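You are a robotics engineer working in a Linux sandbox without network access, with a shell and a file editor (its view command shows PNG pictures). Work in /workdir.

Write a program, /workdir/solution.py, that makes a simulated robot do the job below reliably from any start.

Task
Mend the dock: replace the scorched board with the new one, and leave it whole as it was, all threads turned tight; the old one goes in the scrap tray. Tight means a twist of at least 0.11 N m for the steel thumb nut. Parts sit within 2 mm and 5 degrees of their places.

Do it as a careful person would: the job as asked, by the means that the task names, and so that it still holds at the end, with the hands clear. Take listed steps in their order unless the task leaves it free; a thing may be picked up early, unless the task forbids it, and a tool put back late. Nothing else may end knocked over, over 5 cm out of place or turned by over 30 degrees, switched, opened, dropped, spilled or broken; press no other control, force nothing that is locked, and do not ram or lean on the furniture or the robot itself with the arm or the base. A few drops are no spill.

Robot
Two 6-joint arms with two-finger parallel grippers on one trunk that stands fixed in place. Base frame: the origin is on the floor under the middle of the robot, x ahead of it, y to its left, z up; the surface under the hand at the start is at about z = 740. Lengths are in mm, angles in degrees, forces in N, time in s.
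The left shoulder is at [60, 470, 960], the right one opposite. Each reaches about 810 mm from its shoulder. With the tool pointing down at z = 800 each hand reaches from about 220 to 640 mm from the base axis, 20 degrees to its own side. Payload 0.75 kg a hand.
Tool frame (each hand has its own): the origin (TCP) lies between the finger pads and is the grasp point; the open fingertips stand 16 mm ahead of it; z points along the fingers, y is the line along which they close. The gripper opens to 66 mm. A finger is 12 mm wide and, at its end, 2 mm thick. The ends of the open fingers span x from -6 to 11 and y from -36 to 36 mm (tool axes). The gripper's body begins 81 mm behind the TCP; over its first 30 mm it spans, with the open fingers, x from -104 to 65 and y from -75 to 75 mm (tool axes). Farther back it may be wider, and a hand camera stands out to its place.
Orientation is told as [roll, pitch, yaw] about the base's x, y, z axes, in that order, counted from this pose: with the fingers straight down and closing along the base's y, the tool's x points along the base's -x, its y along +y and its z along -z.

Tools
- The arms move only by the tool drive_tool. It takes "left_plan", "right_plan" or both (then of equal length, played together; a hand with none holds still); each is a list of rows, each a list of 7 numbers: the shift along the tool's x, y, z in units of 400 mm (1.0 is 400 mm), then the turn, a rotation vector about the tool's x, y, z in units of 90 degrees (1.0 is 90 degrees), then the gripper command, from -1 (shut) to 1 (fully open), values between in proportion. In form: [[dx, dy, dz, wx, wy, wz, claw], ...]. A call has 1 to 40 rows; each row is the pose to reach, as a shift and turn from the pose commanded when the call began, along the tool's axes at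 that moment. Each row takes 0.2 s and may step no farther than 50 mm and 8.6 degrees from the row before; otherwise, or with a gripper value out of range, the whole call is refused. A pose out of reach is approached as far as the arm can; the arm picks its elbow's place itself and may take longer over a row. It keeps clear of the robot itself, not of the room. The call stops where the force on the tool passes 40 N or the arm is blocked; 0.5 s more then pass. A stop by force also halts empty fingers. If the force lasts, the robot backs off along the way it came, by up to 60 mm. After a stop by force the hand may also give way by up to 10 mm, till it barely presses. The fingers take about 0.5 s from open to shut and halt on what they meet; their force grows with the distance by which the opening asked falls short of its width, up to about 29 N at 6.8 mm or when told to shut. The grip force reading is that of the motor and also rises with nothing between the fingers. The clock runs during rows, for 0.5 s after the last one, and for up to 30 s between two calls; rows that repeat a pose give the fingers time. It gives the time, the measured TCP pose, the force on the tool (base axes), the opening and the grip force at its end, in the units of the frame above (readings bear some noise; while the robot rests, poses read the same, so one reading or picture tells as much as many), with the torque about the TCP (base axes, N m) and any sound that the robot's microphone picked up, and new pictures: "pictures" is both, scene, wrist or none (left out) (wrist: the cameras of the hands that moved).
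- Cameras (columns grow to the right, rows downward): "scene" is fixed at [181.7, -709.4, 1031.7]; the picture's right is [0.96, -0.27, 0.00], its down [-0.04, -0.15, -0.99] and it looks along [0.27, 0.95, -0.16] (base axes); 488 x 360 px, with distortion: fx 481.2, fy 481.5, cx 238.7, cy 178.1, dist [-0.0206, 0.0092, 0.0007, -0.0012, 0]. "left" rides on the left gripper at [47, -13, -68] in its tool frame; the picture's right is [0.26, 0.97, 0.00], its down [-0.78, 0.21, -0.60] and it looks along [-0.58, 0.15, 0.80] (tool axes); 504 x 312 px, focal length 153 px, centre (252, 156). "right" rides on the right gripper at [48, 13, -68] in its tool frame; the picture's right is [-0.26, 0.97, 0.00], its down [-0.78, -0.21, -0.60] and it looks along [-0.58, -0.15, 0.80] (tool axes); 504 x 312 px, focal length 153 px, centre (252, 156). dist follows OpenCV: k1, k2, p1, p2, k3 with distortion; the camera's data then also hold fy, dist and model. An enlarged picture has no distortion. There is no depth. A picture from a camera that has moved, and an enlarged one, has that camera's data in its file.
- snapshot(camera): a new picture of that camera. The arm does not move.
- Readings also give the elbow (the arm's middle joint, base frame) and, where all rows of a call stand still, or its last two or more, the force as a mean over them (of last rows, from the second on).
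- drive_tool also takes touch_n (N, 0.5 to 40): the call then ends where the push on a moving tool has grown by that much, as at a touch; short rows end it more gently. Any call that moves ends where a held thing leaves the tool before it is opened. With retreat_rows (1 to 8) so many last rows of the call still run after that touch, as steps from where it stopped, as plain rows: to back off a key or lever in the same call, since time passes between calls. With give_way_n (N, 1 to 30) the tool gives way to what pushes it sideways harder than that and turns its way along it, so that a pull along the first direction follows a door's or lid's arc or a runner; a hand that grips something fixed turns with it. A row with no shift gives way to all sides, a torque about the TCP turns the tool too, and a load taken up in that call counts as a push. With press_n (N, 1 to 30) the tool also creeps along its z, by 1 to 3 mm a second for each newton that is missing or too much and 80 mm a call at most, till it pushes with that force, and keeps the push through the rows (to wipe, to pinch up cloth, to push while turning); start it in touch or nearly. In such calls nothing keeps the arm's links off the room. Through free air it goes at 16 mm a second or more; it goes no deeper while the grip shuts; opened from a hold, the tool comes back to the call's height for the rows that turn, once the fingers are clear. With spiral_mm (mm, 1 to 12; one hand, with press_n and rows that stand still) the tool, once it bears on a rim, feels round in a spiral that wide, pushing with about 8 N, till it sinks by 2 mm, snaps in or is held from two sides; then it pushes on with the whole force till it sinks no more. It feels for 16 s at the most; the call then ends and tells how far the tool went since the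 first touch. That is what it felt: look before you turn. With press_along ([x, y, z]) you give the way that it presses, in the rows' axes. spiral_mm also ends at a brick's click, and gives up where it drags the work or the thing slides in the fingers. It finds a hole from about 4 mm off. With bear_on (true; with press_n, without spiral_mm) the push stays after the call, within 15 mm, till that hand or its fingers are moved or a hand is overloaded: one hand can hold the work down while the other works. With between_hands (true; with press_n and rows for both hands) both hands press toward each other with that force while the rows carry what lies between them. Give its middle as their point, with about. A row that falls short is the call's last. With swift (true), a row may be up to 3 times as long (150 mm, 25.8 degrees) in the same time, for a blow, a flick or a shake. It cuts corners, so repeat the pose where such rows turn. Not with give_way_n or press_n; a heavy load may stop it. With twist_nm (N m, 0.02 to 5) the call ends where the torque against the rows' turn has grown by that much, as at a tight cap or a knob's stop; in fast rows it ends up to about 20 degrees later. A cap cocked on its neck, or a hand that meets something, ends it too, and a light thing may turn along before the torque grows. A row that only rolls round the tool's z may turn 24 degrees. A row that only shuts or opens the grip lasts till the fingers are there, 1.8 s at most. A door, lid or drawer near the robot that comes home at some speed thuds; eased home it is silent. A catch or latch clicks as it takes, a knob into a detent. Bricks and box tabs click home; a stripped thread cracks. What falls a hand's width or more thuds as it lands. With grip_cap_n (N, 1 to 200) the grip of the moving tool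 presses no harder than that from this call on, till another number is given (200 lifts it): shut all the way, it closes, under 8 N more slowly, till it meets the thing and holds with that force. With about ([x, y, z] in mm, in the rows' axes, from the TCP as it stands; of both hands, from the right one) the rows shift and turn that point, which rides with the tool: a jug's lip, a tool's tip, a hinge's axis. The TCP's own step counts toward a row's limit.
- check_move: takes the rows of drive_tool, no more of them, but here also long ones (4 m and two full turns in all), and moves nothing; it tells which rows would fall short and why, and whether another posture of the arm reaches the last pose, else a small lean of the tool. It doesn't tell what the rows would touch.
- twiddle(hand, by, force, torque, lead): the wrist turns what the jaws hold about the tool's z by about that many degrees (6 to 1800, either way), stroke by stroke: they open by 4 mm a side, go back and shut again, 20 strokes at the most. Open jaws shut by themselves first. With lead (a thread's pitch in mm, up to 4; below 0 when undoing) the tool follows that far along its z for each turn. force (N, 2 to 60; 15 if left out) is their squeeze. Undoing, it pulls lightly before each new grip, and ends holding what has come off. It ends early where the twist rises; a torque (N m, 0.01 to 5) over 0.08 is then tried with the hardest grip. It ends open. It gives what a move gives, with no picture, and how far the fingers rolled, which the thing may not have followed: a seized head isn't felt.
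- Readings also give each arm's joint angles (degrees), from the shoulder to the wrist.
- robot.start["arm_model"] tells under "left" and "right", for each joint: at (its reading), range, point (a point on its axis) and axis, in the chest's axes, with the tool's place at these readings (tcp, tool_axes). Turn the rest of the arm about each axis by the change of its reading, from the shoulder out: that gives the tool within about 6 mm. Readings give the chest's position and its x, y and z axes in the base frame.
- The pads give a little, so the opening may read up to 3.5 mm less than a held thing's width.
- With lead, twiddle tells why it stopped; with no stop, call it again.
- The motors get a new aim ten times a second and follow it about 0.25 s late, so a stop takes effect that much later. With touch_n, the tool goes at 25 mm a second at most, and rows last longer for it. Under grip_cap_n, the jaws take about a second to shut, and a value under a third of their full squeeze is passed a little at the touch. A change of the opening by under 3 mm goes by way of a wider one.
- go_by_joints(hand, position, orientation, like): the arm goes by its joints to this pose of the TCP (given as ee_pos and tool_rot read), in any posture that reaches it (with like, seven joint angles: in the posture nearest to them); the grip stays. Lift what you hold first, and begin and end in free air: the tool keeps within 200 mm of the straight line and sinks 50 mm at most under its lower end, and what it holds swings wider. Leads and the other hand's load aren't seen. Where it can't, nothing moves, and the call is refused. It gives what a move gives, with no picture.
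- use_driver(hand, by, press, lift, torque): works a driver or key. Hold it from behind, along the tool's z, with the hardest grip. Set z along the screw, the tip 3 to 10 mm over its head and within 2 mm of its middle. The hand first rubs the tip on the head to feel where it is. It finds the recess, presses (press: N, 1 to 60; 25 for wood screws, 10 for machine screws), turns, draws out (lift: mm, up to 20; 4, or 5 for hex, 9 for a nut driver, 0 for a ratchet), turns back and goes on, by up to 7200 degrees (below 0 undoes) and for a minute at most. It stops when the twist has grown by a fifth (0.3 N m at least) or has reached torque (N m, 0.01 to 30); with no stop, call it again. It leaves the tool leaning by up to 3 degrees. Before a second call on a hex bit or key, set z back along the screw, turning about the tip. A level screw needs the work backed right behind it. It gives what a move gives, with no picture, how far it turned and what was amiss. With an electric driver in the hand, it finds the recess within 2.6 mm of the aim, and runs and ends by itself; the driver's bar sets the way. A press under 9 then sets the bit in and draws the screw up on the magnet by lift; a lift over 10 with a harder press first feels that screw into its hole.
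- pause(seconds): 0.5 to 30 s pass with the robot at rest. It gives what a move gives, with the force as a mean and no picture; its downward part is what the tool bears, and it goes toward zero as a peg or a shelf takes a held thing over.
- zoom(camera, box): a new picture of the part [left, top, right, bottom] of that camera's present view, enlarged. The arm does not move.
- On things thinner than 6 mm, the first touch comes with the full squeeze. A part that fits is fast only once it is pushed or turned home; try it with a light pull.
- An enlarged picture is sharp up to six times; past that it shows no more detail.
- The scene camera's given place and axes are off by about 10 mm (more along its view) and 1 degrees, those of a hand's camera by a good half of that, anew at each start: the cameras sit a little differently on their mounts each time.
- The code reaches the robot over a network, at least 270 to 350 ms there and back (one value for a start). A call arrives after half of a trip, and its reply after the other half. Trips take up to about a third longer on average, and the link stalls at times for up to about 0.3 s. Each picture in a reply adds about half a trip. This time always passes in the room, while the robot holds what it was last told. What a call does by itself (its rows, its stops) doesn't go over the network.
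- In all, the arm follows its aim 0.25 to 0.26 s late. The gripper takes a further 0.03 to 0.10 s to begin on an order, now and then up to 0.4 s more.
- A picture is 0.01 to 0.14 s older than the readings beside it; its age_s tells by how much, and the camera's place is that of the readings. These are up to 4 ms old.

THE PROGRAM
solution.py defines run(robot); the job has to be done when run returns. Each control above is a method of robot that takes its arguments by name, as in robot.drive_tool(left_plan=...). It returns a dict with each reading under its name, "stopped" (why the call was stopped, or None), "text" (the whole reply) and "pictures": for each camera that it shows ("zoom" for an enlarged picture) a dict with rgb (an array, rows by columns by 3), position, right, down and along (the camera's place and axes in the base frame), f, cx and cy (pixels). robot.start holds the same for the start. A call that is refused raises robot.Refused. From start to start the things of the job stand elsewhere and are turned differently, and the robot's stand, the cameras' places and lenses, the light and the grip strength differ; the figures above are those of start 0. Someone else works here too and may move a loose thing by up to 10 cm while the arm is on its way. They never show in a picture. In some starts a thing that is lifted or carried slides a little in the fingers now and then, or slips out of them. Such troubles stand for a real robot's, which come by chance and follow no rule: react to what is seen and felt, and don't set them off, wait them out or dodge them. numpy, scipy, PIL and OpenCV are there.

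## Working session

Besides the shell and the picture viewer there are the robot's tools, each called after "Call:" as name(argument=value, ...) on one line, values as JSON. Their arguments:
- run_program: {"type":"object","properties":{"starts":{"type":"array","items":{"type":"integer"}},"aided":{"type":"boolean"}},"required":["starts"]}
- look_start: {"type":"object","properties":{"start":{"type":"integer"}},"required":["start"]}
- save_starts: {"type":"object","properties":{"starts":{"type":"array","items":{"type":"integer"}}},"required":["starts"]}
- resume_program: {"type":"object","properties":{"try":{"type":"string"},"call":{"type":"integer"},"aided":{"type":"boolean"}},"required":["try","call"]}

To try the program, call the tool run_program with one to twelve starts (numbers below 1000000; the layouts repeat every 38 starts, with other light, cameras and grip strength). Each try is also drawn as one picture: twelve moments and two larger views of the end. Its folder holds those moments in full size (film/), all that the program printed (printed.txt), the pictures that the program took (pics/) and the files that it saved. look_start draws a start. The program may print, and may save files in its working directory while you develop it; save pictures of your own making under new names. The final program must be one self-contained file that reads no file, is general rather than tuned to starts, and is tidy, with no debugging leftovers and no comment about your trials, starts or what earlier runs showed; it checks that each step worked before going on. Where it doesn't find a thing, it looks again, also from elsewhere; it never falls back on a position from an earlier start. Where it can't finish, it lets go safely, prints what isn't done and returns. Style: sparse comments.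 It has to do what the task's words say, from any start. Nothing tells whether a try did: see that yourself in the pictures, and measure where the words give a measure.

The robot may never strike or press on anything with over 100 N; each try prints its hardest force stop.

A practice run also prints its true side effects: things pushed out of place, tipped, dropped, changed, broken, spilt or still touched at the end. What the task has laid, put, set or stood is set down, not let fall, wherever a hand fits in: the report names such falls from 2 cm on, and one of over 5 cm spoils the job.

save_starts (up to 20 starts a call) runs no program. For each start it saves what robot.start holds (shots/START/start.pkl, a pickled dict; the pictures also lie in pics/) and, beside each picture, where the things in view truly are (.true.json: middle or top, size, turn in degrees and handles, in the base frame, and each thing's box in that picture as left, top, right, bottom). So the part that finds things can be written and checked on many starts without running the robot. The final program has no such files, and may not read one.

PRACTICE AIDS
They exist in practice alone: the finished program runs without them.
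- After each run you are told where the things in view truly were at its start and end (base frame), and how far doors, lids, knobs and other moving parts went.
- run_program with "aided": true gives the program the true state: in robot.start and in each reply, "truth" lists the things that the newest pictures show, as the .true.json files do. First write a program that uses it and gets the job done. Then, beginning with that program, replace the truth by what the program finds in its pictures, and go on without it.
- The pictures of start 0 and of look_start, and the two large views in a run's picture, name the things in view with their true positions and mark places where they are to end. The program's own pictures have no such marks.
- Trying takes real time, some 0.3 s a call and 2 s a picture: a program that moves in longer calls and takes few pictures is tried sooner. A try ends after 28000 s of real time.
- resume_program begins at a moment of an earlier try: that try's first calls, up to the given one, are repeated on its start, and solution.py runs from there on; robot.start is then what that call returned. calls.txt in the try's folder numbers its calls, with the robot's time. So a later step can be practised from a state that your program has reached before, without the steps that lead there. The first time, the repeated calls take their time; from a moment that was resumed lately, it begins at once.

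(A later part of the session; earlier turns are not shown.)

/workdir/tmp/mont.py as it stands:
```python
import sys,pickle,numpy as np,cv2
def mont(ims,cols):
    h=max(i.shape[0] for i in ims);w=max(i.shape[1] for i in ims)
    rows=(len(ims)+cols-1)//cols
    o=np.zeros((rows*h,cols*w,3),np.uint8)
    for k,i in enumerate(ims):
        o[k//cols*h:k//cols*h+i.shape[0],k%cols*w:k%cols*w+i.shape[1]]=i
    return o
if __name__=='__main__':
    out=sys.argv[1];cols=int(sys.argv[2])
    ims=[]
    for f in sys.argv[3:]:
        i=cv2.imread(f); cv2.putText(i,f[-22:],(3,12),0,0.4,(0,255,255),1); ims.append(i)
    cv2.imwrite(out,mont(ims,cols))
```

```bash
cd /workdir; d=runs/009_start3; cut -c1-250 $d/printed.txt | head -44; python3 tmp/mont.py tmp/a.png 4 $d/pics/*zoom.png
```

```text
  [1] 3.6 r drive_t at [ 280.9 -400.6  979.5] err [ 0.9 -0.6 -0.5] [0.8 0.  0. ] F [3.3 0.1 1.4] Tz 0.01 gap 66.0 0.0
  [2] 7.1 l drive_t at [350.6  27.9 833.5] err [0.6 2.9 3.5] [ 0.4 -0.   0.2] F [-3.4  5.5  0.6] Tz 0.0 gap 66.0 0.0
  [3] 8.9 l drive_t at [351.2  27.1 833.3] err [1.2 2.1 3.3] [ 0.3 -0.1  0.1] F [-2.8  3.4  1.8] Tz 0.02 gap 33.9 0.0
  [5] 11.3 l drive_t at [351.2  27.  833.3] err [1.2 2.  3.3] [ 0.3 -0.1  0.1] F [-2.9  3.1  1.4] Tz 0.04 gap 62.1 0.0
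mount 1.0 [ 2.61 -4.47 -3.52] [-0.1   0.94  0.48]
  [7] 15.3 l drive_t at [382.1 144.4 863.6] err [ 2.1 -0.6  1.6] [ 0.3 -0.2  0.1] F [ 1.5 -0.9  1.5] Tz 0.06 gap 62.1 0.0
look 0.9606512890094979 708 [ 2.48 -0.56 -0.81] [ 0.95 -1.03 -2.06]
  [9] 19.2 l drive_t at [382.6 198.4 831.4] err [ 2.2 -1.2  4.9] [-0.2 -0.2 -0. ] F [0.1 0.1 1.7] Tz -0.01 gap 33.9 0.0
look 0.7096774193548387 330 [-0.65  0.11 -0.12] [ 0.05  0.07 -0.38]
  [11] 22.3 l drive_t at [383.5 199.1 815.2] err [ 3.1 -0.6  4.7] [-0.3 -0.3 -0.1] F [0.6 0.  1.9] Tz 0.04 gap 33.9 0.0
  [12] 24.7 l drive_t at [380.6 200.1 808.7] err [ 0.2  0.4 -1.8] [0.1 0.  0.3] F [ 0.9 -0.1  2.1] Tz 0.01 gap 33.9 0.1
  [13] 27.2 l drive_t at [380.  198.8 811.4] err [-0.4 -0.9  0.9] [-0.1 -0.1 -0.3] F [-0.5  0.1  2.1] Tz 0.0 gap 33.9 0.1
  [14] 29.6 l drive_t at [379.8 199.4 810.6] err [-0.6 -0.3  0.1] [-0.  -0.  -0.2] F [-0.6  1.1  1.9] Tz 0.0 gap 33.9 0.0
  [15] 32.1 l drive_t at [379.7 199.9 810.2] err [-0.7  0.2 -0.3] [0.2 0.3 0. ] F [0.4 0.2 1.6] Tz 0.01 gap 33.9 0.2
  [16] 34.5 l drive_t at [380.3 201.2 810.3] err [-0.1  1.5 -0.2] [0.3 0.3 0. ] F [-1.1  1.4  1.6] Tz 0.02 gap 33.9 0.1
look 0.7422434367541766 311 [-0.11  0.09  0.36] [ 0.15  0.16 -0.06]
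nut 0.6678445229681979 189 [ 0.21 -0.11 -0.05] [-1.03 -1.07 30.8 ] [{'name': 'steel thumb nut', 'centre': [380.0, 200.0, 784.0], 'size': [15.0, 15.0, 11.0], 'yaw': -90.0, 'tilt': 0, 'foot_top_z': [779.0, 790.0]}, {'name': 'steel thumb nut', 'centre':
  [19] 37.5 l drive_t at [381.3 200.2 797.4] err [0.9 0.5 0.9] [-0.   0.1  0.1] F [0.6 0.3 2.2] Tz 0.0 gap 33.9 0.0
nut 0.7193675889328063 182 [ 0.16 -0.28 -0.97] [ 0.56 -1.06 19.34] [{'name': 'steel thumb nut', 'centre': [380.0, 200.0, 784.0], 'size': [15.0, 15.0, 11.0], 'yaw': -90.0, 'tilt': 0, 'foot_top_z': [779.0, 790.0]}, {'name': 'steel thumb nut', 'centre':
  [21] 39.9 l drive_t at [380.6 199.3 797. ] err [ 0.2 -0.4  0.5] [-0.1  0.   0.2] F [-0.1  1.2  7. ] Tz 0.05 gap 13.5 33.3
nut 0.8476190476190476 178 [ 0.28 -0.32 -1.11] [ 0.52  0.13 19.07] [{'name': 'steel thumb nut', 'centre': [380.0, 200.0, 784.0], 'size': [15.0, 15.0, 11.0], 'yaw': -90.0, 'tilt': 0, 'foot_top_z': [779.0, 790.0]}, {'name': 'steel thumb nut', 'centre':
  [23] 109.8 l twiddle at [380.2 202.  801.2] err [-0.2  2.3  4.7] [  0.2  -0.7 149.3] F [-1.2  0.8 -0.3] Tz 0.02 gap 66.0 0.1 fingers rolled: -337.0 strokes: 4
look 0.6084905660377359 258 [ 0.84 -1.55  0.76] [-0.94 -1.29 -0.04]
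nut 0.5512820512820513 172 [-0.12  0.29  0.11] [ 2.85  1.04 22.19] [{'name': 'steel thumb nut', 'centre': [380.0, 200.0, 785.0], 'size': [15.0, 15.0, 11.0], 'yaw': -138.0, 'tilt': 0, 'foot_top_z': [780.0, 791.0]}, {'name': 'steel thumb nut', 'centre'
  [26] 145.0 l twiddle at [379.3 199.6 802.6] err [-0.9 -2.4  1.4] [ 1.1  1.4 -1. ] F [ 1.2 -0.6  0.6] Tz 0.02 gap 22.2 0.0 fingers rolled: -360.0 strokes: 3
look 0.6129032258064516 247 [-0.68  0.75  0.03] [ 0.28 -0.    0.07]
nut 0.5737704918032787 175 [-0.07  0.38  0.77] [-0.54 -0.62 22.52] [{'name': 'steel thumb nut', 'centre': [380.0, 200.0, 786.0], 'size': [15.0, 15.0, 11.0], 'yaw': -140.0, 'tilt': 0, 'foot_top_z': [780.0, 791.0]}, {'name': 'steel thumb nut', 'centre'
  [29] 212.2 l twiddle at [380.9 201.6 801.1] err [ 1.5  2.  -1.5] [-0.6  0.  -1.2] F [ 0.2 -1.  -0.2] Tz 0.02 gap 65.7 0.2 fingers rolled: -263.0 strokes: 3
look 0.6048192771084338 251 [ 0.94 -0.94 -0.28] [-0.17  0.12 -0.11]
nut 0.5443037974683544 172 [-0.16  0.29  1.52] [ 2.64  0.2  20.93] [{'name': 'steel thumb nut', 'centre': [381.0, 199.0, 786.0], 'size': [15.0, 15.0, 11.0], 'yaw': 127.0, 'tilt': 0, 'foot_top_z': [781.0, 792.0]}, {'name': 'steel thumb nut', 'centre':
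  [32] 303.6 l twiddle at [381.1 200.4 796.2] err [ 0.2 -1.2 -4.9] [ 0.6  1.2 -2.8] F [0.5 0.3 0.2] Tz 0.04 gap 66.0 0.0 fingers rolled: -226.0 strokes: 4
look 0.6164383561643836 270 [-0.03  0.39 -0.18] [ 0.02 -0.05 -0.03]
nut 0.5479876160990712 177 [-0.1   0.29  2.1 ] [ 0.08  0.62 15.32] [{'name': 'steel thumb nut', 'centre': [381.0, 200.0, 787.0], 'size': [15.0, 15.0, 11.0], 'yaw': -7.0, 'tilt': 0, 'foot_top_z': [781.0, 792.0]}, {'name': 'steel thumb nut', 'centre': 
  [35] 358.1 l twiddle at [384.2 194.4 796.4] err [ 3.  -6.1  0.2] [ -5.5   2.7 -98.6] F [-0.6 -1.5 -1. ] Tz -0.14 gap 27.3 15.5 fingers rolled: 0.0 strokes: 0 stopped: the grip shut on nothing
look 0.9190207156308852 488 [-1.12  1.5  -0.38] [0.71 1.   1.2 ]
nut 0.5579268292682927 183 [ 0.25 -0.29  2.13] [ 4.22  6.71 15.32] [{'name': 'steel thumb nut', 'centre': [379.0, 200.0, 787.0], 'size': [15.0, 15.0, 11.0], 'yaw': -14.0, 'tilt': 0, 'foot_top_z': [782.0, 793.0]}, {'name': 'steel thumb nut', 'centre':
  [38] 361.5 l twiddle at [385.8 193.6 796.1] err [ 1.7 -0.8 -0.3] [-0.7 -1.1 -1.8] F [ 0.2 -2.  -0.5] Tz -0.16 gap 26.4 17.0 fingers rolled: 0.0 strokes: 0 stopped: the jaws are shut, and hold nothing
look 0.9150943396226415 485 [-0.16  0.61 -0.09] [-0.05  0.31 -0.24]
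nut 0.5792682926829268 190 [ 0.37 -0.62  2.02] [ 4.28  6.67 15.35] [{'name': 'steel thumb nut', 'centre': [380.0, 200.0, 787.0], 'size': [15.0, 15.0, 11.0], 'yaw': -16.0, 'tilt': 0, 'foot_top_z': [781.0, 792.0]}, {'name': 'steel thumb nut', 'centre':
  [41] 365.3 l drive_t at [382.  198.7 809.1] err [ -3.5   5.7 -12.1] [1.2 1.5 1.2] F [ 1.5 -2.1 -5.9] Tz 0.04 gap 25.5 30.4
nut 0.11173184357541899 40 [-1.24 -0.16  2.94] [ 3.3   1.55 -2.62] [{'name': 'steel thumb nut', 'centre': [374.0, 205.0, 799.0], 'size': [15.0, 15.0, 11.0], 'yaw': -19.0, 'tilt': 9, 'foot_top_z': [792.0, 806.0]}, {'name': 'steel thumb nut', 'centre':
look 0.8348837209302326 359 [ 4.61  7.78 10.14] [ 3.01 -8.36  4.91]
```

View /workdir/tmp/a.png

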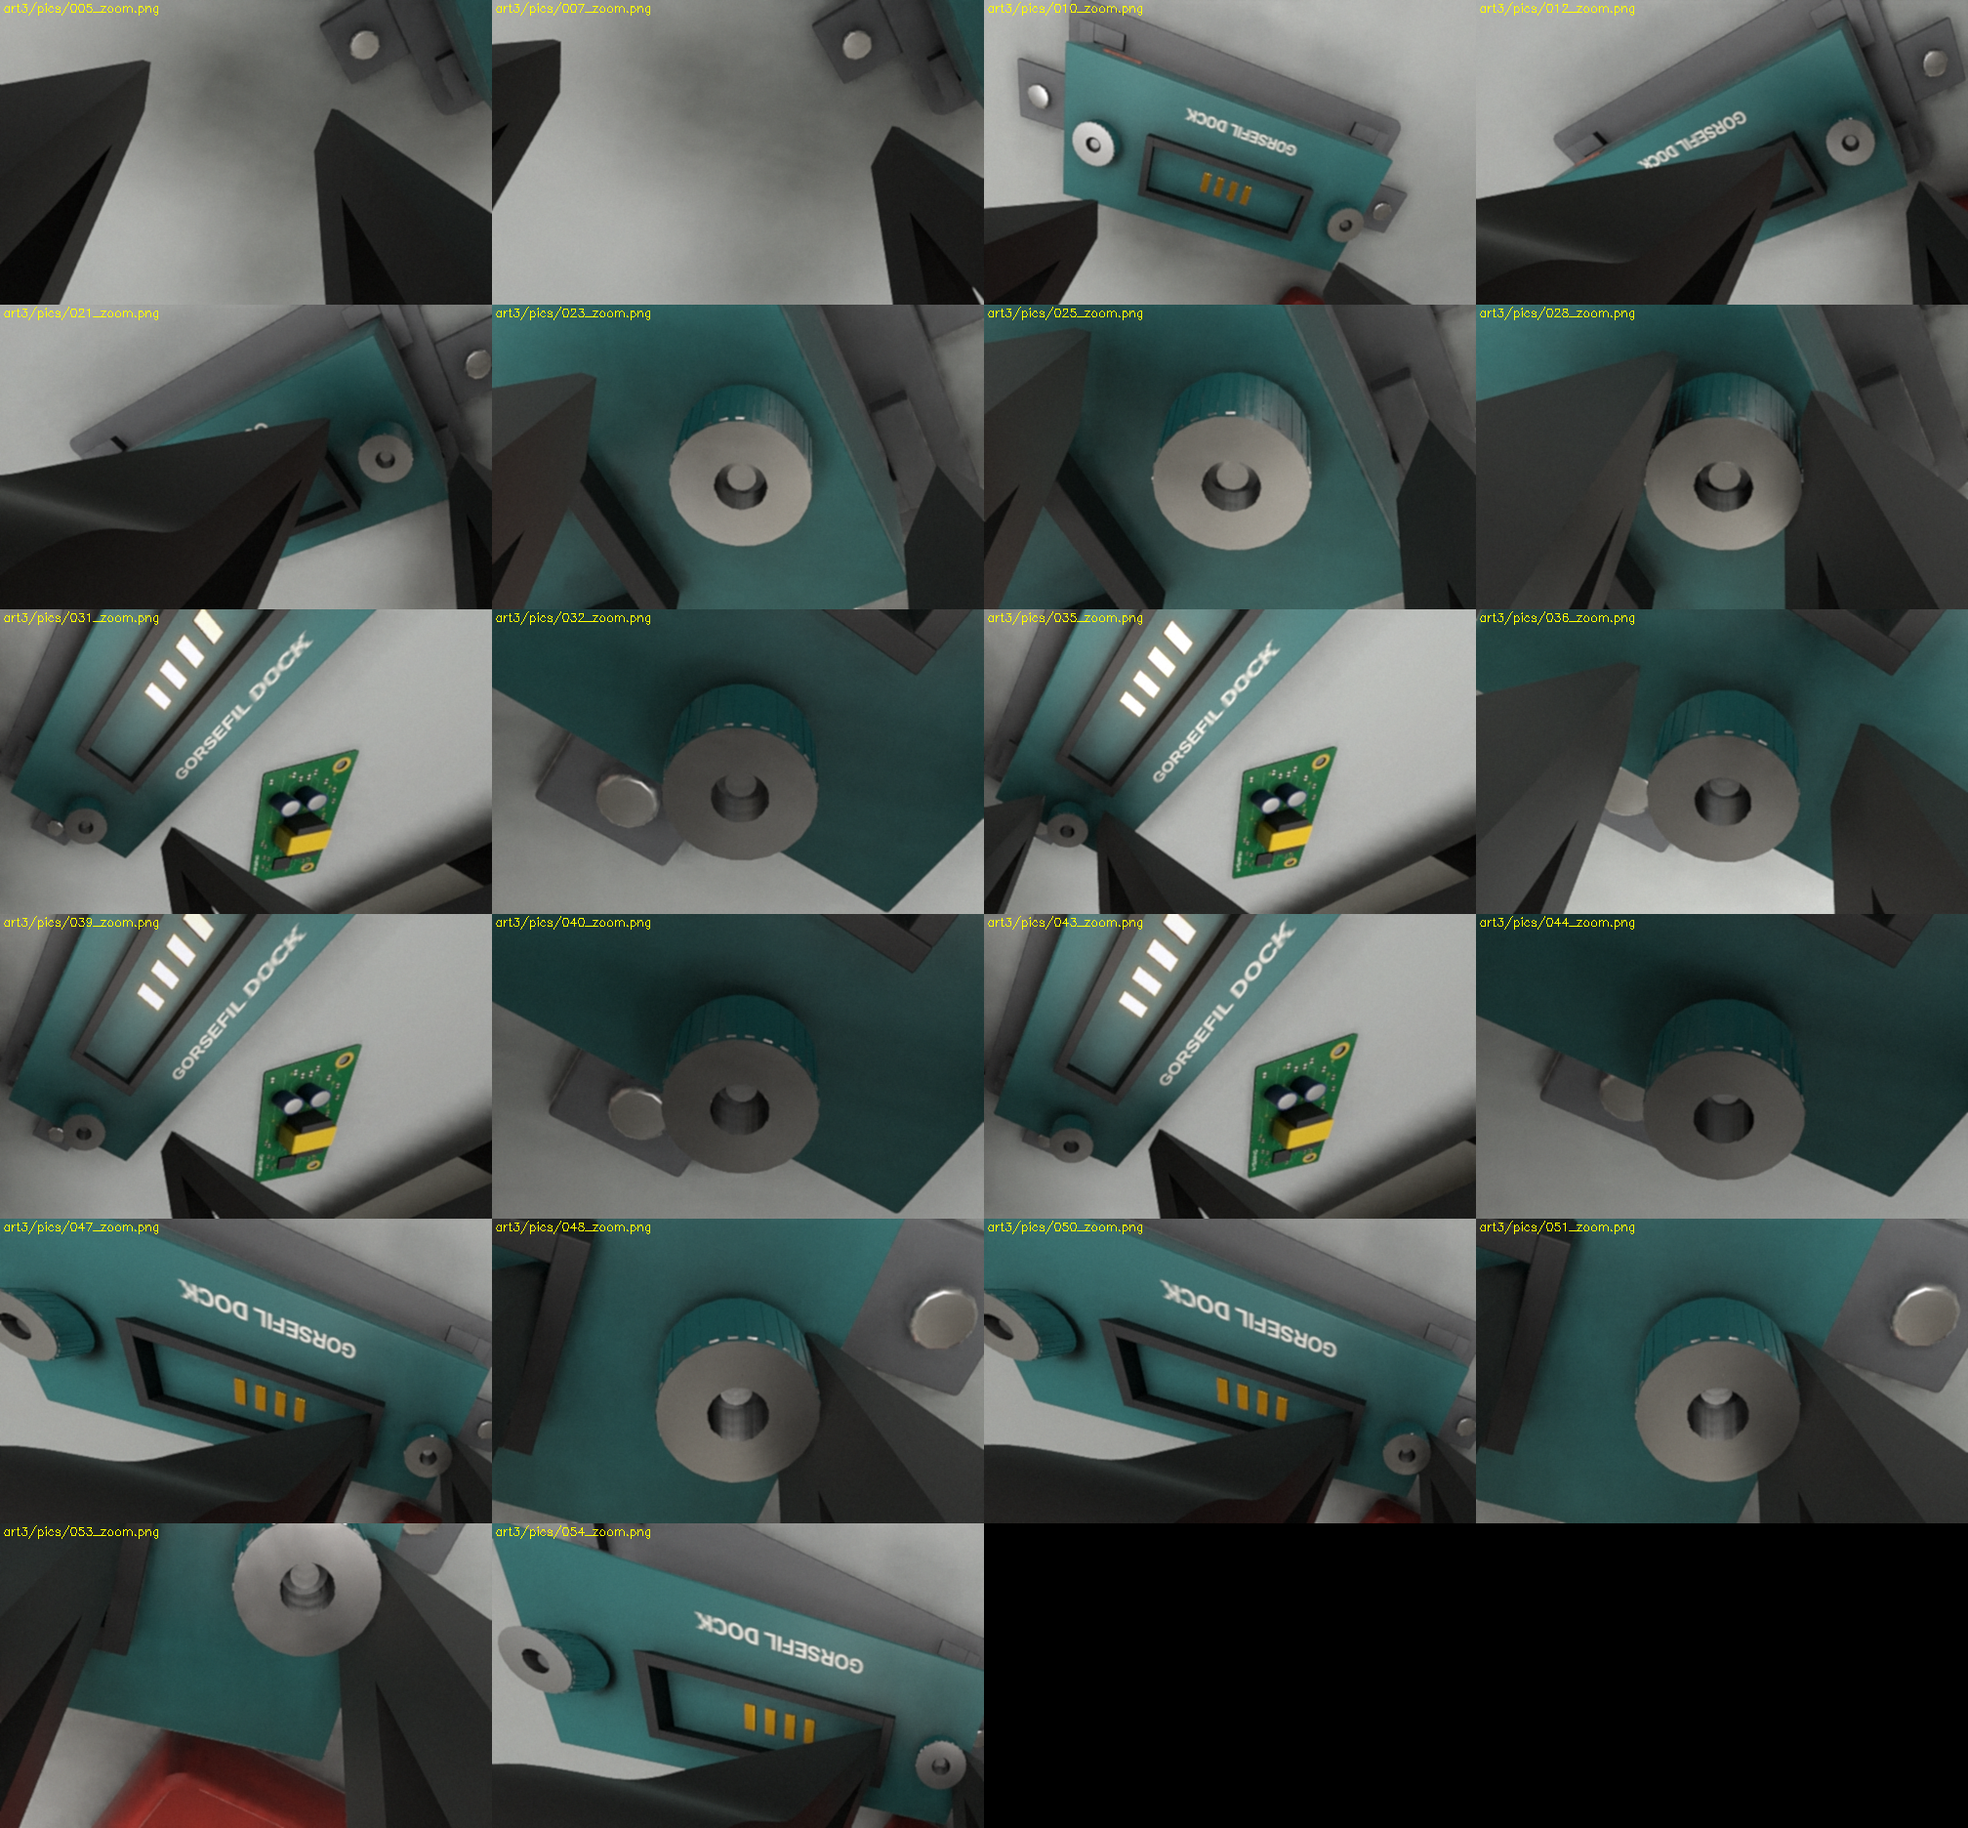

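```bash
cd /workdir; ls; ls dev dev/tmp runs; wc -l dev/*.py; cat dev/build.py dev/geo.py dev/shape.py
```

```text
dev
pics
runs
shots
solution.py
start0
tmp
dev:
arm.py
build.py
dbg.py
e1.py
geo.py
lib0.py
models.py
models0.py
shape.py
t1.py
t2.py
t3.py
t4.py
t5.py
vis.py

runs:
002_start1
004_start2
005_start24
006_start0
006_start38
007_start0
007_start16
007_start26
007_start3
007_start32
007_start36
008_start0
008_start38
009_start3
  139 dev/arm.py
   12 dev/build.py
   56 dev/dbg.py
   41 dev/e1.py
   72 dev/geo.py
   53 dev/lib0.py
   54 dev/models.py
   34 dev/models0.py
   80 dev/shape.py
   18 dev/t1.py
    8 dev/t2.py
   12 dev/t3.py
   21 dev/t4.py
    7 dev/t5.py
  193 dev/vis.py
  800 total
import sys,re
final='--final' in sys.argv
mods=[a for a in sys.argv[1:] if not a.startswith('--')]
out=''
for m in ['geo','shape','vis','models','arm']+mods:
    t=''
    for l in open(f'/workdir/dev/{m}.py'):
        if '#DEV' in l and (final or re.match(r'from \w+ import \*',l)): continue
        t+=l
    out+=t.strip('\n')+'\n\n\n'
open('/workdir/solution.py','w').write(out.rstrip('\n')+'\n')
compile(out,'solution.py','exec')
import cv2
import numpy as np
from scipy.ndimage import gaussian_filter1d
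from scipy.optimize import least_squares
from scipy.spatial.transform import Rotation

# ---------------------------------------------------------------- poses (4 x 4, mm and degrees)

X, Y, Z = np.eye(3)
DOWN = np.diag([-1.0, 1.0, -1.0])


def rot(vector):
    return Rotation.from_rotvec(np.asarray(vector, float), degrees=True).as_matrix()


def rotvec(R):
    return Rotation.from_matrix(R[:3, :3]).as_rotvec(degrees=True)


def pose(p=(0, 0, 0), R=None):
    T = np.eye(4)
    T[:3, 3] = p
    if R is not None:
        T[:3, :3] = R[:3, :3]
    return T


def inv(T):
    return pose(-T[:3, :3].T @ T[:3, 3], T[:3, :3].T)


def apply(T, points):
    return np.asarray(points, float) @ T[:3, :3].T + T[:3, 3]


def shifted(T, d):
    return pose(T[:3, 3] + d, T)


def turned(T, vector, about):
    R = rot(vector)
    return pose(about - R @ about, R) @ T


def yaw_of(T):
    return np.degrees(np.arctan2(T[1, 0] - T[0, 1], T[0, 0] + T[1, 1]))


def tilt_of(T):
    return np.degrees(np.arccos(np.clip(T[2, 2], -1, 1)))


def flat(x, y, z, yaw=0.0):
    return pose((x, y, z), rot(Z * yaw))


def norm(v):
    return np.linalg.norm(v, axis=-1)


def unit(v):
    return v / np.maximum(norm(v), 1e-9)[..., None]


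def wrap(angle, period=360.0):
    return (angle + period / 2) % period - period / 2


def ramp(v, low, high):
    return np.clip((v - low) / (high - low), 0, 1)

from geo import *  #DEV
# ---------------------------------------------------------------- shapes made of convex solids

TEAL, GREEN, YELLOW, RED, BLUE, BLACK, STEEL, GREY, TABLE, HIDDEN = range(10)
HUES = {TEAL: (184, 22), GREEN: (135, 26), YELLOW: (45, 18), RED: (0, 16), BLUE: (225, 24)}


def ring(x0, x1, y0, y1, z, cut=0.0):
    if not cut:
        return np.array([(x0, y0, z), (x1, y0, z), (x1, y1, z), (x0, y1, z)], float)
    return np.array([(x0 + cut, y0, z), (x1 - cut, y0, z), (x1, y0 + cut, z), (x1, y1 - cut, z),
                     (x1 - cut, y1, z), (x0 + cut, y1, z), (x0, y1 - cut, z), (x0, y0 + cut, z)], float)


def circle(x, y, r, z, n=20):
    a = np.arange(n) * 2 * np.pi / n
    r = r * (1 + (np.pi / n) ** 2 / 3)
    return np.c_[x + r * np.cos(a), y + r * np.sin(a), np.full(n, float(z))]


def box(colour, x, y, length, width, z0, z1, cut=0.0, edges="outline"):
    span = (x - length / 2, x + length / 2, y - width / 2, y + width / 2)
    return colour, ring(*span, z0, cut), ring(*span, z1, cut), edges


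def cylinder(colour, x, y, r, z0, z1, r_top=None, edges="outline", n=20):
    return colour, circle(x, y, r, z0, n), circle(x, y, r_top or r, z1, n), edges


class Shape:
    """Solids (colour, lower ring, upper ring, edges); edges is outline, rim, both, all or none."""

    def __init__(self, solids):
        planes, self.first, ends, faces, owner, kind = [], [], [], [], [], []
        for k, (_, low, high, edges) in enumerate(solids):
            n, f = len(low), len(planes)
            middle = (low.mean(0) + high.mean(0)) / 2
            after = np.roll(np.arange(n), -1)
            normals = np.vstack([np.cross(low, low[after]).sum(0), np.cross(high, high[after]).sum(0),
                                 np.cross(high[after] - low, high - low[after])])
            points = np.vstack([low.mean(0), high.mean(0), (low + high + low[after] + high[after]) / 4])
            normals = unit(normals) * np.sign(((points - middle) * normals).sum(1))[:, None]
            planes += list(np.c_[normals, (normals * points).sum(1)])
            self.first.append(f)
            outline = edges in ("outline", "both", "all")
            for i, j in enumerate(after):
                ends += [(low[i], low[j]), (high[i], high[j]), (low[j], high[j])]
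                faces += [(f, f + 2 + i), (f + 1, f + 2 + i), (f + 2 + i, f + 2 + j)]
                kind += [(outline, edges == "all"), (outline, edges in ("rim", "both", "all")), (outline, edges == "all")]
                owner += [k] * 3
        self.planes, self.ends, self.faces = np.array(planes), np.array(ends), np.array(faces)
        self.owner, self.kind = np.array(owner), np.array(kind)
        self.colours = np.array([s[0] for s in solids])
        self.hulls = [np.vstack(s[1:3]) for s in solids]
        self.points = self.ends[self.kind.any(1)].reshape(-1, 3) if self.kind.any() else self.hulls[0]
        self.middle = (self.points.min(0) + self.points.max(0)) / 2

    def cast(self, eye, rays):
        """Distance and number of the first solid that each ray meets."""
        slope = (rays @ self.planes[:, :3].T).astype(np.float32)
        slope[slope == 0] = 1e-9
        t = (self.planes[:, 3] - self.planes[:, :3] @ eye).astype(np.float32) / slope
        enter = np.maximum.reduceat(np.where(slope < 0, t, 0), self.first, axis=1)
        leave = np.minimum.reduceat(np.where(slope > 0, t, np.inf), self.first, axis=1)
        enter[enter >= leave] = np.inf
        return enter.min(1), enter.argmin(1)

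    def contour(self, eye, spacing):
        """Edge number and place along it for points on the edges that show from eye."""
        front = (self.planes[:, :3] @ eye > self.planes[:, 3])[self.faces]
        shown = np.flatnonzero(self.kind[:, 0] & (front[:, 0] != front[:, 1]) | self.kind[:, 1] & front[:, 0])
        size = norm(unit(self.ends[shown, 0] - eye) - unit(self.ends[shown, 1] - eye)) + 1e-9
        total = np.cumsum(size)
        at = np.arange(spacing / 2, total[-1] if len(total) else 0, spacing)
        k = np.searchsorted(total, at)
        return shown[k], 1 - (total[k] - at) / size[k]

    def at(self, edge, t):
        return self.ends[edge, 0] + (self.ends[edge, 1] - self.ends[edge, 0]) * t[:, None]
ls: cannot access 'dev/tmp': No such file or directory
```

```bash
cd /workdir; cat dev/vis.py dev/models.py
```

```text
from shape import *  #DEV
# ---------------------------------------------------------------- pictures and fitting shapes to them


def camera_pose(picture):
    axes = np.c_[picture["right"], picture["down"], picture["along"]]
    return pose(picture["position"], Rotation.from_matrix(axes).as_matrix())


def white_of(rgb):
    pixels = cv2.blur(rgb, (5, 5))[::4, ::4].reshape(-1, 3).astype(float)
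    top, low = pixels.max(1), pixels.min(1)
    plain = (top - low < 0.3 * top) & (top < 250)
    if plain.sum() < 50:
        return np.full(3, 170.0)
    return np.median(pixels[plain & (top >= np.percentile(top[plain], 75))], axis=0)


class View:
    """A picture; cam is the camera's pose in the frame that the bodies are given in."""

    def __init__(self, picture, cam, tint=None):
        self.cam, self.f = cam, picture["f"]
        self.centre = np.array([picture["cx"], picture["cy"]]) - 0.5
        self.size = np.array(picture["rgb"].shape[1::-1])
        white = white_of(picture["rgb"])
        tint = white / white.mean() if tint is None else tint
        self.rgb = (picture["rgb"] / tint).astype(np.float32)
        self.level = max(white.mean(), 60.0)
        smooth = cv2.GaussianBlur(self.rgb, (0, 0), 0.7)
        hue, saturation, value = cv2.split(cv2.cvtColor(smooth, cv2.COLOR_RGB2HSV))
        vivid = ramp(saturation * value / (value + 12), 0.09, 0.3)
        self.colour = [(vivid * ramp(np.abs(wrap(hue - h)), 1.4 * w, 0.7 * w)).astype(np.float32)
                       for h, w in HUES.values()]
        self.light = np.log(smooth.mean(2) + 8)

    def project(self, points):
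        c = (np.asarray(points, float) - self.cam[:3, 3]) @ self.cam[:3, :3]
        return self.centre + self.f * c[..., :2] / np.maximum(c[..., 2:], 1.0)

    def rays(self, pixels):
        d = (np.asarray(pixels, float) - self.centre) / self.f
        return unit(np.concatenate([d, np.ones_like(d[..., :1])], axis=-1)) @ self.cam[:3, :3].T

    def inside(self, pixels, margin=0):
        return ((pixels >= margin) & (pixels <= self.size - 1 - margin)).all(-1)

    def cast(self, bodies, pixels):
        """Distance, colour, body and solid that the models show at these pixels."""
        rays = self.rays(pixels)
        depth, colour = np.full(len(rays), np.inf), np.full(len(rays), TABLE)
        body, solid = np.full(len(rays), -1), np.full(len(rays), -1)
        for b, (shape, T) in enumerate(bodies):
            d, k = shape.cast(apply(inv(T), self.cam[:3, 3]), rays @ T[:3, :3])
            near = d < depth
            depth[near], colour[near], body[near], solid[near] = d[near], shape.colours[k[near]], b, k[near]
        return depth, colour, body, solid


def sample(image, pixels):
    pixels = pixels.astype(np.float32)
    return cv2.remap(image, pixels[..., 0], pixels[..., 1], cv2.INTER_LINEAR, borderMode=cv2.BORDER_REPLICATE)


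class Edges:
    """The visible edge points of a body in a view, with the colours to expect on their two sides."""

    def __init__(self, view, shape, T, others, spacing=4.0):
        self.view = view
        eye = apply(inv(T), view.cam[:3, 3])
        edge, t = shape.contour(eye, spacing / view.f)
        pixel = view.project(apply(T, shape.at(edge, t)))
        keep = view.inside(pixel, 4)
        edge, t, pixel = edge[keep], t[keep], pixel[keep]
        points = shape.at(edge, t)
        along = unit(view.project(apply(T, shape.at(edge, t + 0.01))) - pixel)
        normal = np.c_[-along[:, 1], along[:, 0]]
        n = len(edge)
        offsets = np.array([-2.5, -0.7, 0.7, 2.5])[:, None, None] * normal
        found = view.cast([(shape, T)] + others, (pixel + offsets).reshape(-1, 2))
        depth, colour, body, solid = (a.reshape(4, n) for a in found)
        own = (body == 0) & (solid == shape.owner[edge])
        covered = ~own & (depth < norm(points - eye) - 1.5 - 3 * norm(points - eye) / view.f)
        same = (colour[1] == colour[2]) & ~(own[1] & own[2]) & (colour[1] != STEEL)
        keep = (own[1] | own[2]) & ~covered[1:3].any(0) & ~(covered & (body > 0)).any(0)
        keep &= ~same & (colour != HIDDEN).all(0)
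        self.edge, self.t, self.points = edge[keep], t[keep], points[keep]
        self.pixel, self.normal, self.sides = pixel[keep], normal[keep], colour[1:3, keep]

    def strength(self, reach):
        """How well each place across each edge point suits it, and the picture's gradient there."""
        view = self.view
        steps = np.arange(-reach - 2, reach + 3)
        line = self.pixel[:, None] + self.normal[:, None] * steps[None, :, None]
        along = (self.normal[:, ::-1] * (1.3, -1.3))[:, None]

        def read(image, rows=slice(None)):
            return sum(sample(image, line[rows] + k * along[rows]) for k in (-1, 0, 1)) / 3

        rgb = read(view.rgb)
        gradient = norm(gaussian_filter1d(rgb, 0.8, axis=1, order=1))[:, 2:-2]
        contrast = gradient / (rgb.mean(2)[:, 2:-2] + 30)
        a, b = self.sides
        match = np.zeros_like(gradient)
        for c, image in enumerate(view.colour):
            rows = np.flatnonzero((a == c) != (b == c))
            if len(rows):
                m = read(image, rows)
                step = (m[:, :-4] - m[:, 4:]) * np.where(a[rows] == c, 1, -1)[:, None]
                match[rows] = np.maximum(match[rows], ramp(step, 0.05, 0.6))
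        light = read(view.light)
        step = light[:, 4:] - light[:, :-4]
        plain = (a >= BLACK) & (b >= BLACK)
        either = (a == b) | plain & ((a == STEEL) | (b == STEEL))
        match[plain] = ramp(step * np.sign(b - a)[:, None], 0.03, 0.35)[plain]
        match[either] = ramp(np.abs(step), 0.02, 0.25)[either]
        return match * contrast / (contrast + 0.04), gradient

    def search(self, reach):
        """The offset of the best place across each edge point, and its quality."""
        score, g = self.strength(reach + 1)
        left, mid, right = g[:, :-2], g[:, 1:-1], g[:, 2:]
        steps = np.arange(-reach, reach + 1)
        score = score[:, 1:-1] * (mid >= left) * (mid > right)
        k = (score * (1 - 0.4 * (steps / reach) ** 2)).argmax(1)
        rows = np.arange(len(k))
        left, mid, right = left[rows, k], mid[rows, k], right[rows, k]
        fine = np.clip(0.5 * (right - left) / np.maximum(2 * mid - left - right, 1e-6), -0.5, 0.5)
        return steps[k] + fine, score[rows, k]

    def best_shift(self, reach):
        """The shift of the whole outline, in pixels, that suits the picture best."""
        stride = max(1, reach // 24)
        score = self.strength(int(1.5 * reach) + 1)[0]
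        score = cv2.dilate(score, np.ones((1, 2 * stride + 1)))
        score = gaussian_filter1d(score, 1.0 + stride, axis=1)
        grid = np.arange(-(reach // stride), reach // stride + 1) * stride
        shifts = np.stack(np.meshgrid(grid, grid), -1).reshape(-1, 2)
        across = np.rint(self.normal @ shifts.T).astype(int) + score.shape[1] // 2
        total = np.take_along_axis(score, across, axis=1).mean(0)
        return shifts[(total * (1 - 0.1 * (norm(shifts) / reach) ** 2)).argmax()]


class Fit:
    def __init__(self, T, score=0.0, count=0, info=None, matches=()):
        self.T, self.score, self.count, self.info, self.matches = T, score, count, info, matches


def fit(views, shape, T, others=(), spread=(6, 6, 6, 6, 6, 6), search=0, reaches=(12, 8, 5, 3, 2), pivot=None):
    """Move a body till its edges lie on those of the views; spread is the doubt in mm and degrees, in its axes."""
    others, first = list(others), T
    shapes = shape if isinstance(shape, list) else [shape] * len(views)
    pivot = shapes[0].middle if pivot is None else np.asarray(pivot, float)
    prior = 1.0 / np.asarray(spread, float) ** 2

    def moved(T, d):
        return T @ pose(d[:3]) @ turned(np.eye(4), d[3:], pivot)

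    if search:
        view = views[0]
        edges = Edges(view, shapes[0], T, others, 5.0)
        if len(edges.pixel) < 12:
            return Fit(T)
        seen = apply(T, edges.points.mean(0))
        ray = view.rays(view.project(seen) + edges.best_shift(int(search)))
        T = shifted(T, view.cam[:3, 3] + ray * norm(seen - view.cam[:3, 3]) - seen)
    for reach in reaches:
        matches = []
        for view, shape in zip(views, shapes):
            edges = Edges(view, shape, T, others, 5.0 if reach > 3 else 3.0)
            if len(edges.pixel):
                offset, quality = edges.search(reach)
                matches.append((edges, edges.pixel + edges.normal * offset[:, None], quality))
        if sum(len(m[2]) for m in matches) < 12:
            return Fit(T)
        quality = np.concatenate([m[2] for m in matches])

        def residual(T):
            return np.concatenate([((e.view.project(apply(T, e.points)) - target) * e.normal).sum(1)
                                   for e, target, _ in matches])

        r = residual(T)
        J = np.stack([(residual(moved(T, d * 0.01)) - r) / 0.01 for d in np.eye(6)], axis=1)
        for width in (1.3, 0.9, 0.7, 0.6):
            weight = quality * np.clip(1 - (r / (width * reach)) ** 2, 0, 1) ** 2 / max(1.0, reach / 2) ** 2
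            away = inv(first) @ T
            away = np.r_[apply(away, pivot) - pivot, rotvec(away)]
            info = J.T @ (J * weight[:, None])
            T = moved(T, -np.linalg.solve(info + np.diag(prior), J.T @ (weight * r) + prior * away))
            r = residual(T)
    good = (np.abs(r) < 1.2) & (quality > 0.15)
    return Fit(T, good.mean(), int(good.sum()), info, matches)

from vis import *  #DEV
# ---------------------------------------------------------------- the parts, measured in their own frames

TIP = 16.0
PAD_X = 3.8
STUDS = (50.0, -55.0)
COVER_TOP = 27.0
NUT_HEIGHT = 11.0


def fingers(gap):
    def section(z, side, extra=0.0):
        h = TIP - z
        r = ring(PAD_X - 4.97 - 0.3606 * h, PAD_X + 4.97 + 0.1185 * h,
                 gap / 2 - 0.1 + 0.1 * h, gap / 2 + 1.61 + 0.4503 * h + extra, z)
        r[2:, 0] += (0.074 * h, -0.074 * h)
        return r * (1, side, 1)

    solids = []
    for side in (-1, 1):
        knuckle = ring(-26, 27, gap / 2 + 4, gap / 2 + 42, -40) * (1, side, 1)
        solids += [(BLACK, section(-22, side), section(TIP, side), "outline"),
                   (HIDDEN, section(-40, side, 2), section(-22, side), "none"),
                   (HIDDEN, knuckle - 18 * Z, knuckle, "none")]
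    return Shape(solids)


def nut_solids(x=0.0, z=0.0, edges="rim"):
    top = z + NUT_HEIGHT
    return [cylinder(STEEL, x, 0, 7.5, z, top, edges=edges), cylinder(STEEL, x, 0, 2.7, top, top + 0.02, edges="rim")]


def cover_solids():
    solids = [(TEAL, ring(-64.9, 64.9, -27.95, 27.95, 0.8), ring(-64.9, 64.9, -27.8, 27.8, COVER_TOP), "both")]
    for k in (-1, 1):
        solids += [box(BLACK, -2.5, 4.05 + k * 10.5, 70, 3, 27, 32.9), box(BLACK, -2.5 + k * 33.5, 4.05, 3, 24, 27, 32.9)]
    return solids + [box(YELLOW, 6 * k - 11.5, 4.05, 2.6, 7.5, 27, 28.3) for k in range(4)]


def board_solids():
    solids = [box(GREEN, 0, 0, 82, 42, 0, 1.6, 0.8), box(YELLOW, 0, 0, 12.6, 19.7, 1.6, 15.2),
              box(BLACK, 0, 0, 21.9, 13.8, 1.6, 14.8), box(BLACK, 25, -3, 9.9, 9.9, 1.6, 3.9)]
    for x in (-35, 35):
        solids += [cylinder(YELLOW, x, 15, 3.67, 1.6, 1.62, edges="rim"), cylinder(STEEL, x, 15, 2.35, 1.6, 1.64, edges="rim")]
    for y in (0, -12):
        solids += [cylinder(BLUE, -24, y, 4.5, 1.6, 12.3, edges="none"), cylinder(STEEL, -24, y, 3.85, 12.3, 12.4, edges="rim")]
    return solids


NUT = Shape(nut_solids(edges="both"))
COVER = Shape(cover_solids())
CLOSED_DOCK = Shape(cover_solids() + nut_solids(STUDS[0], COVER_TOP) + nut_solids(STUDS[1], COVER_TOP))
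BOARD = Shape(board_solids())
```

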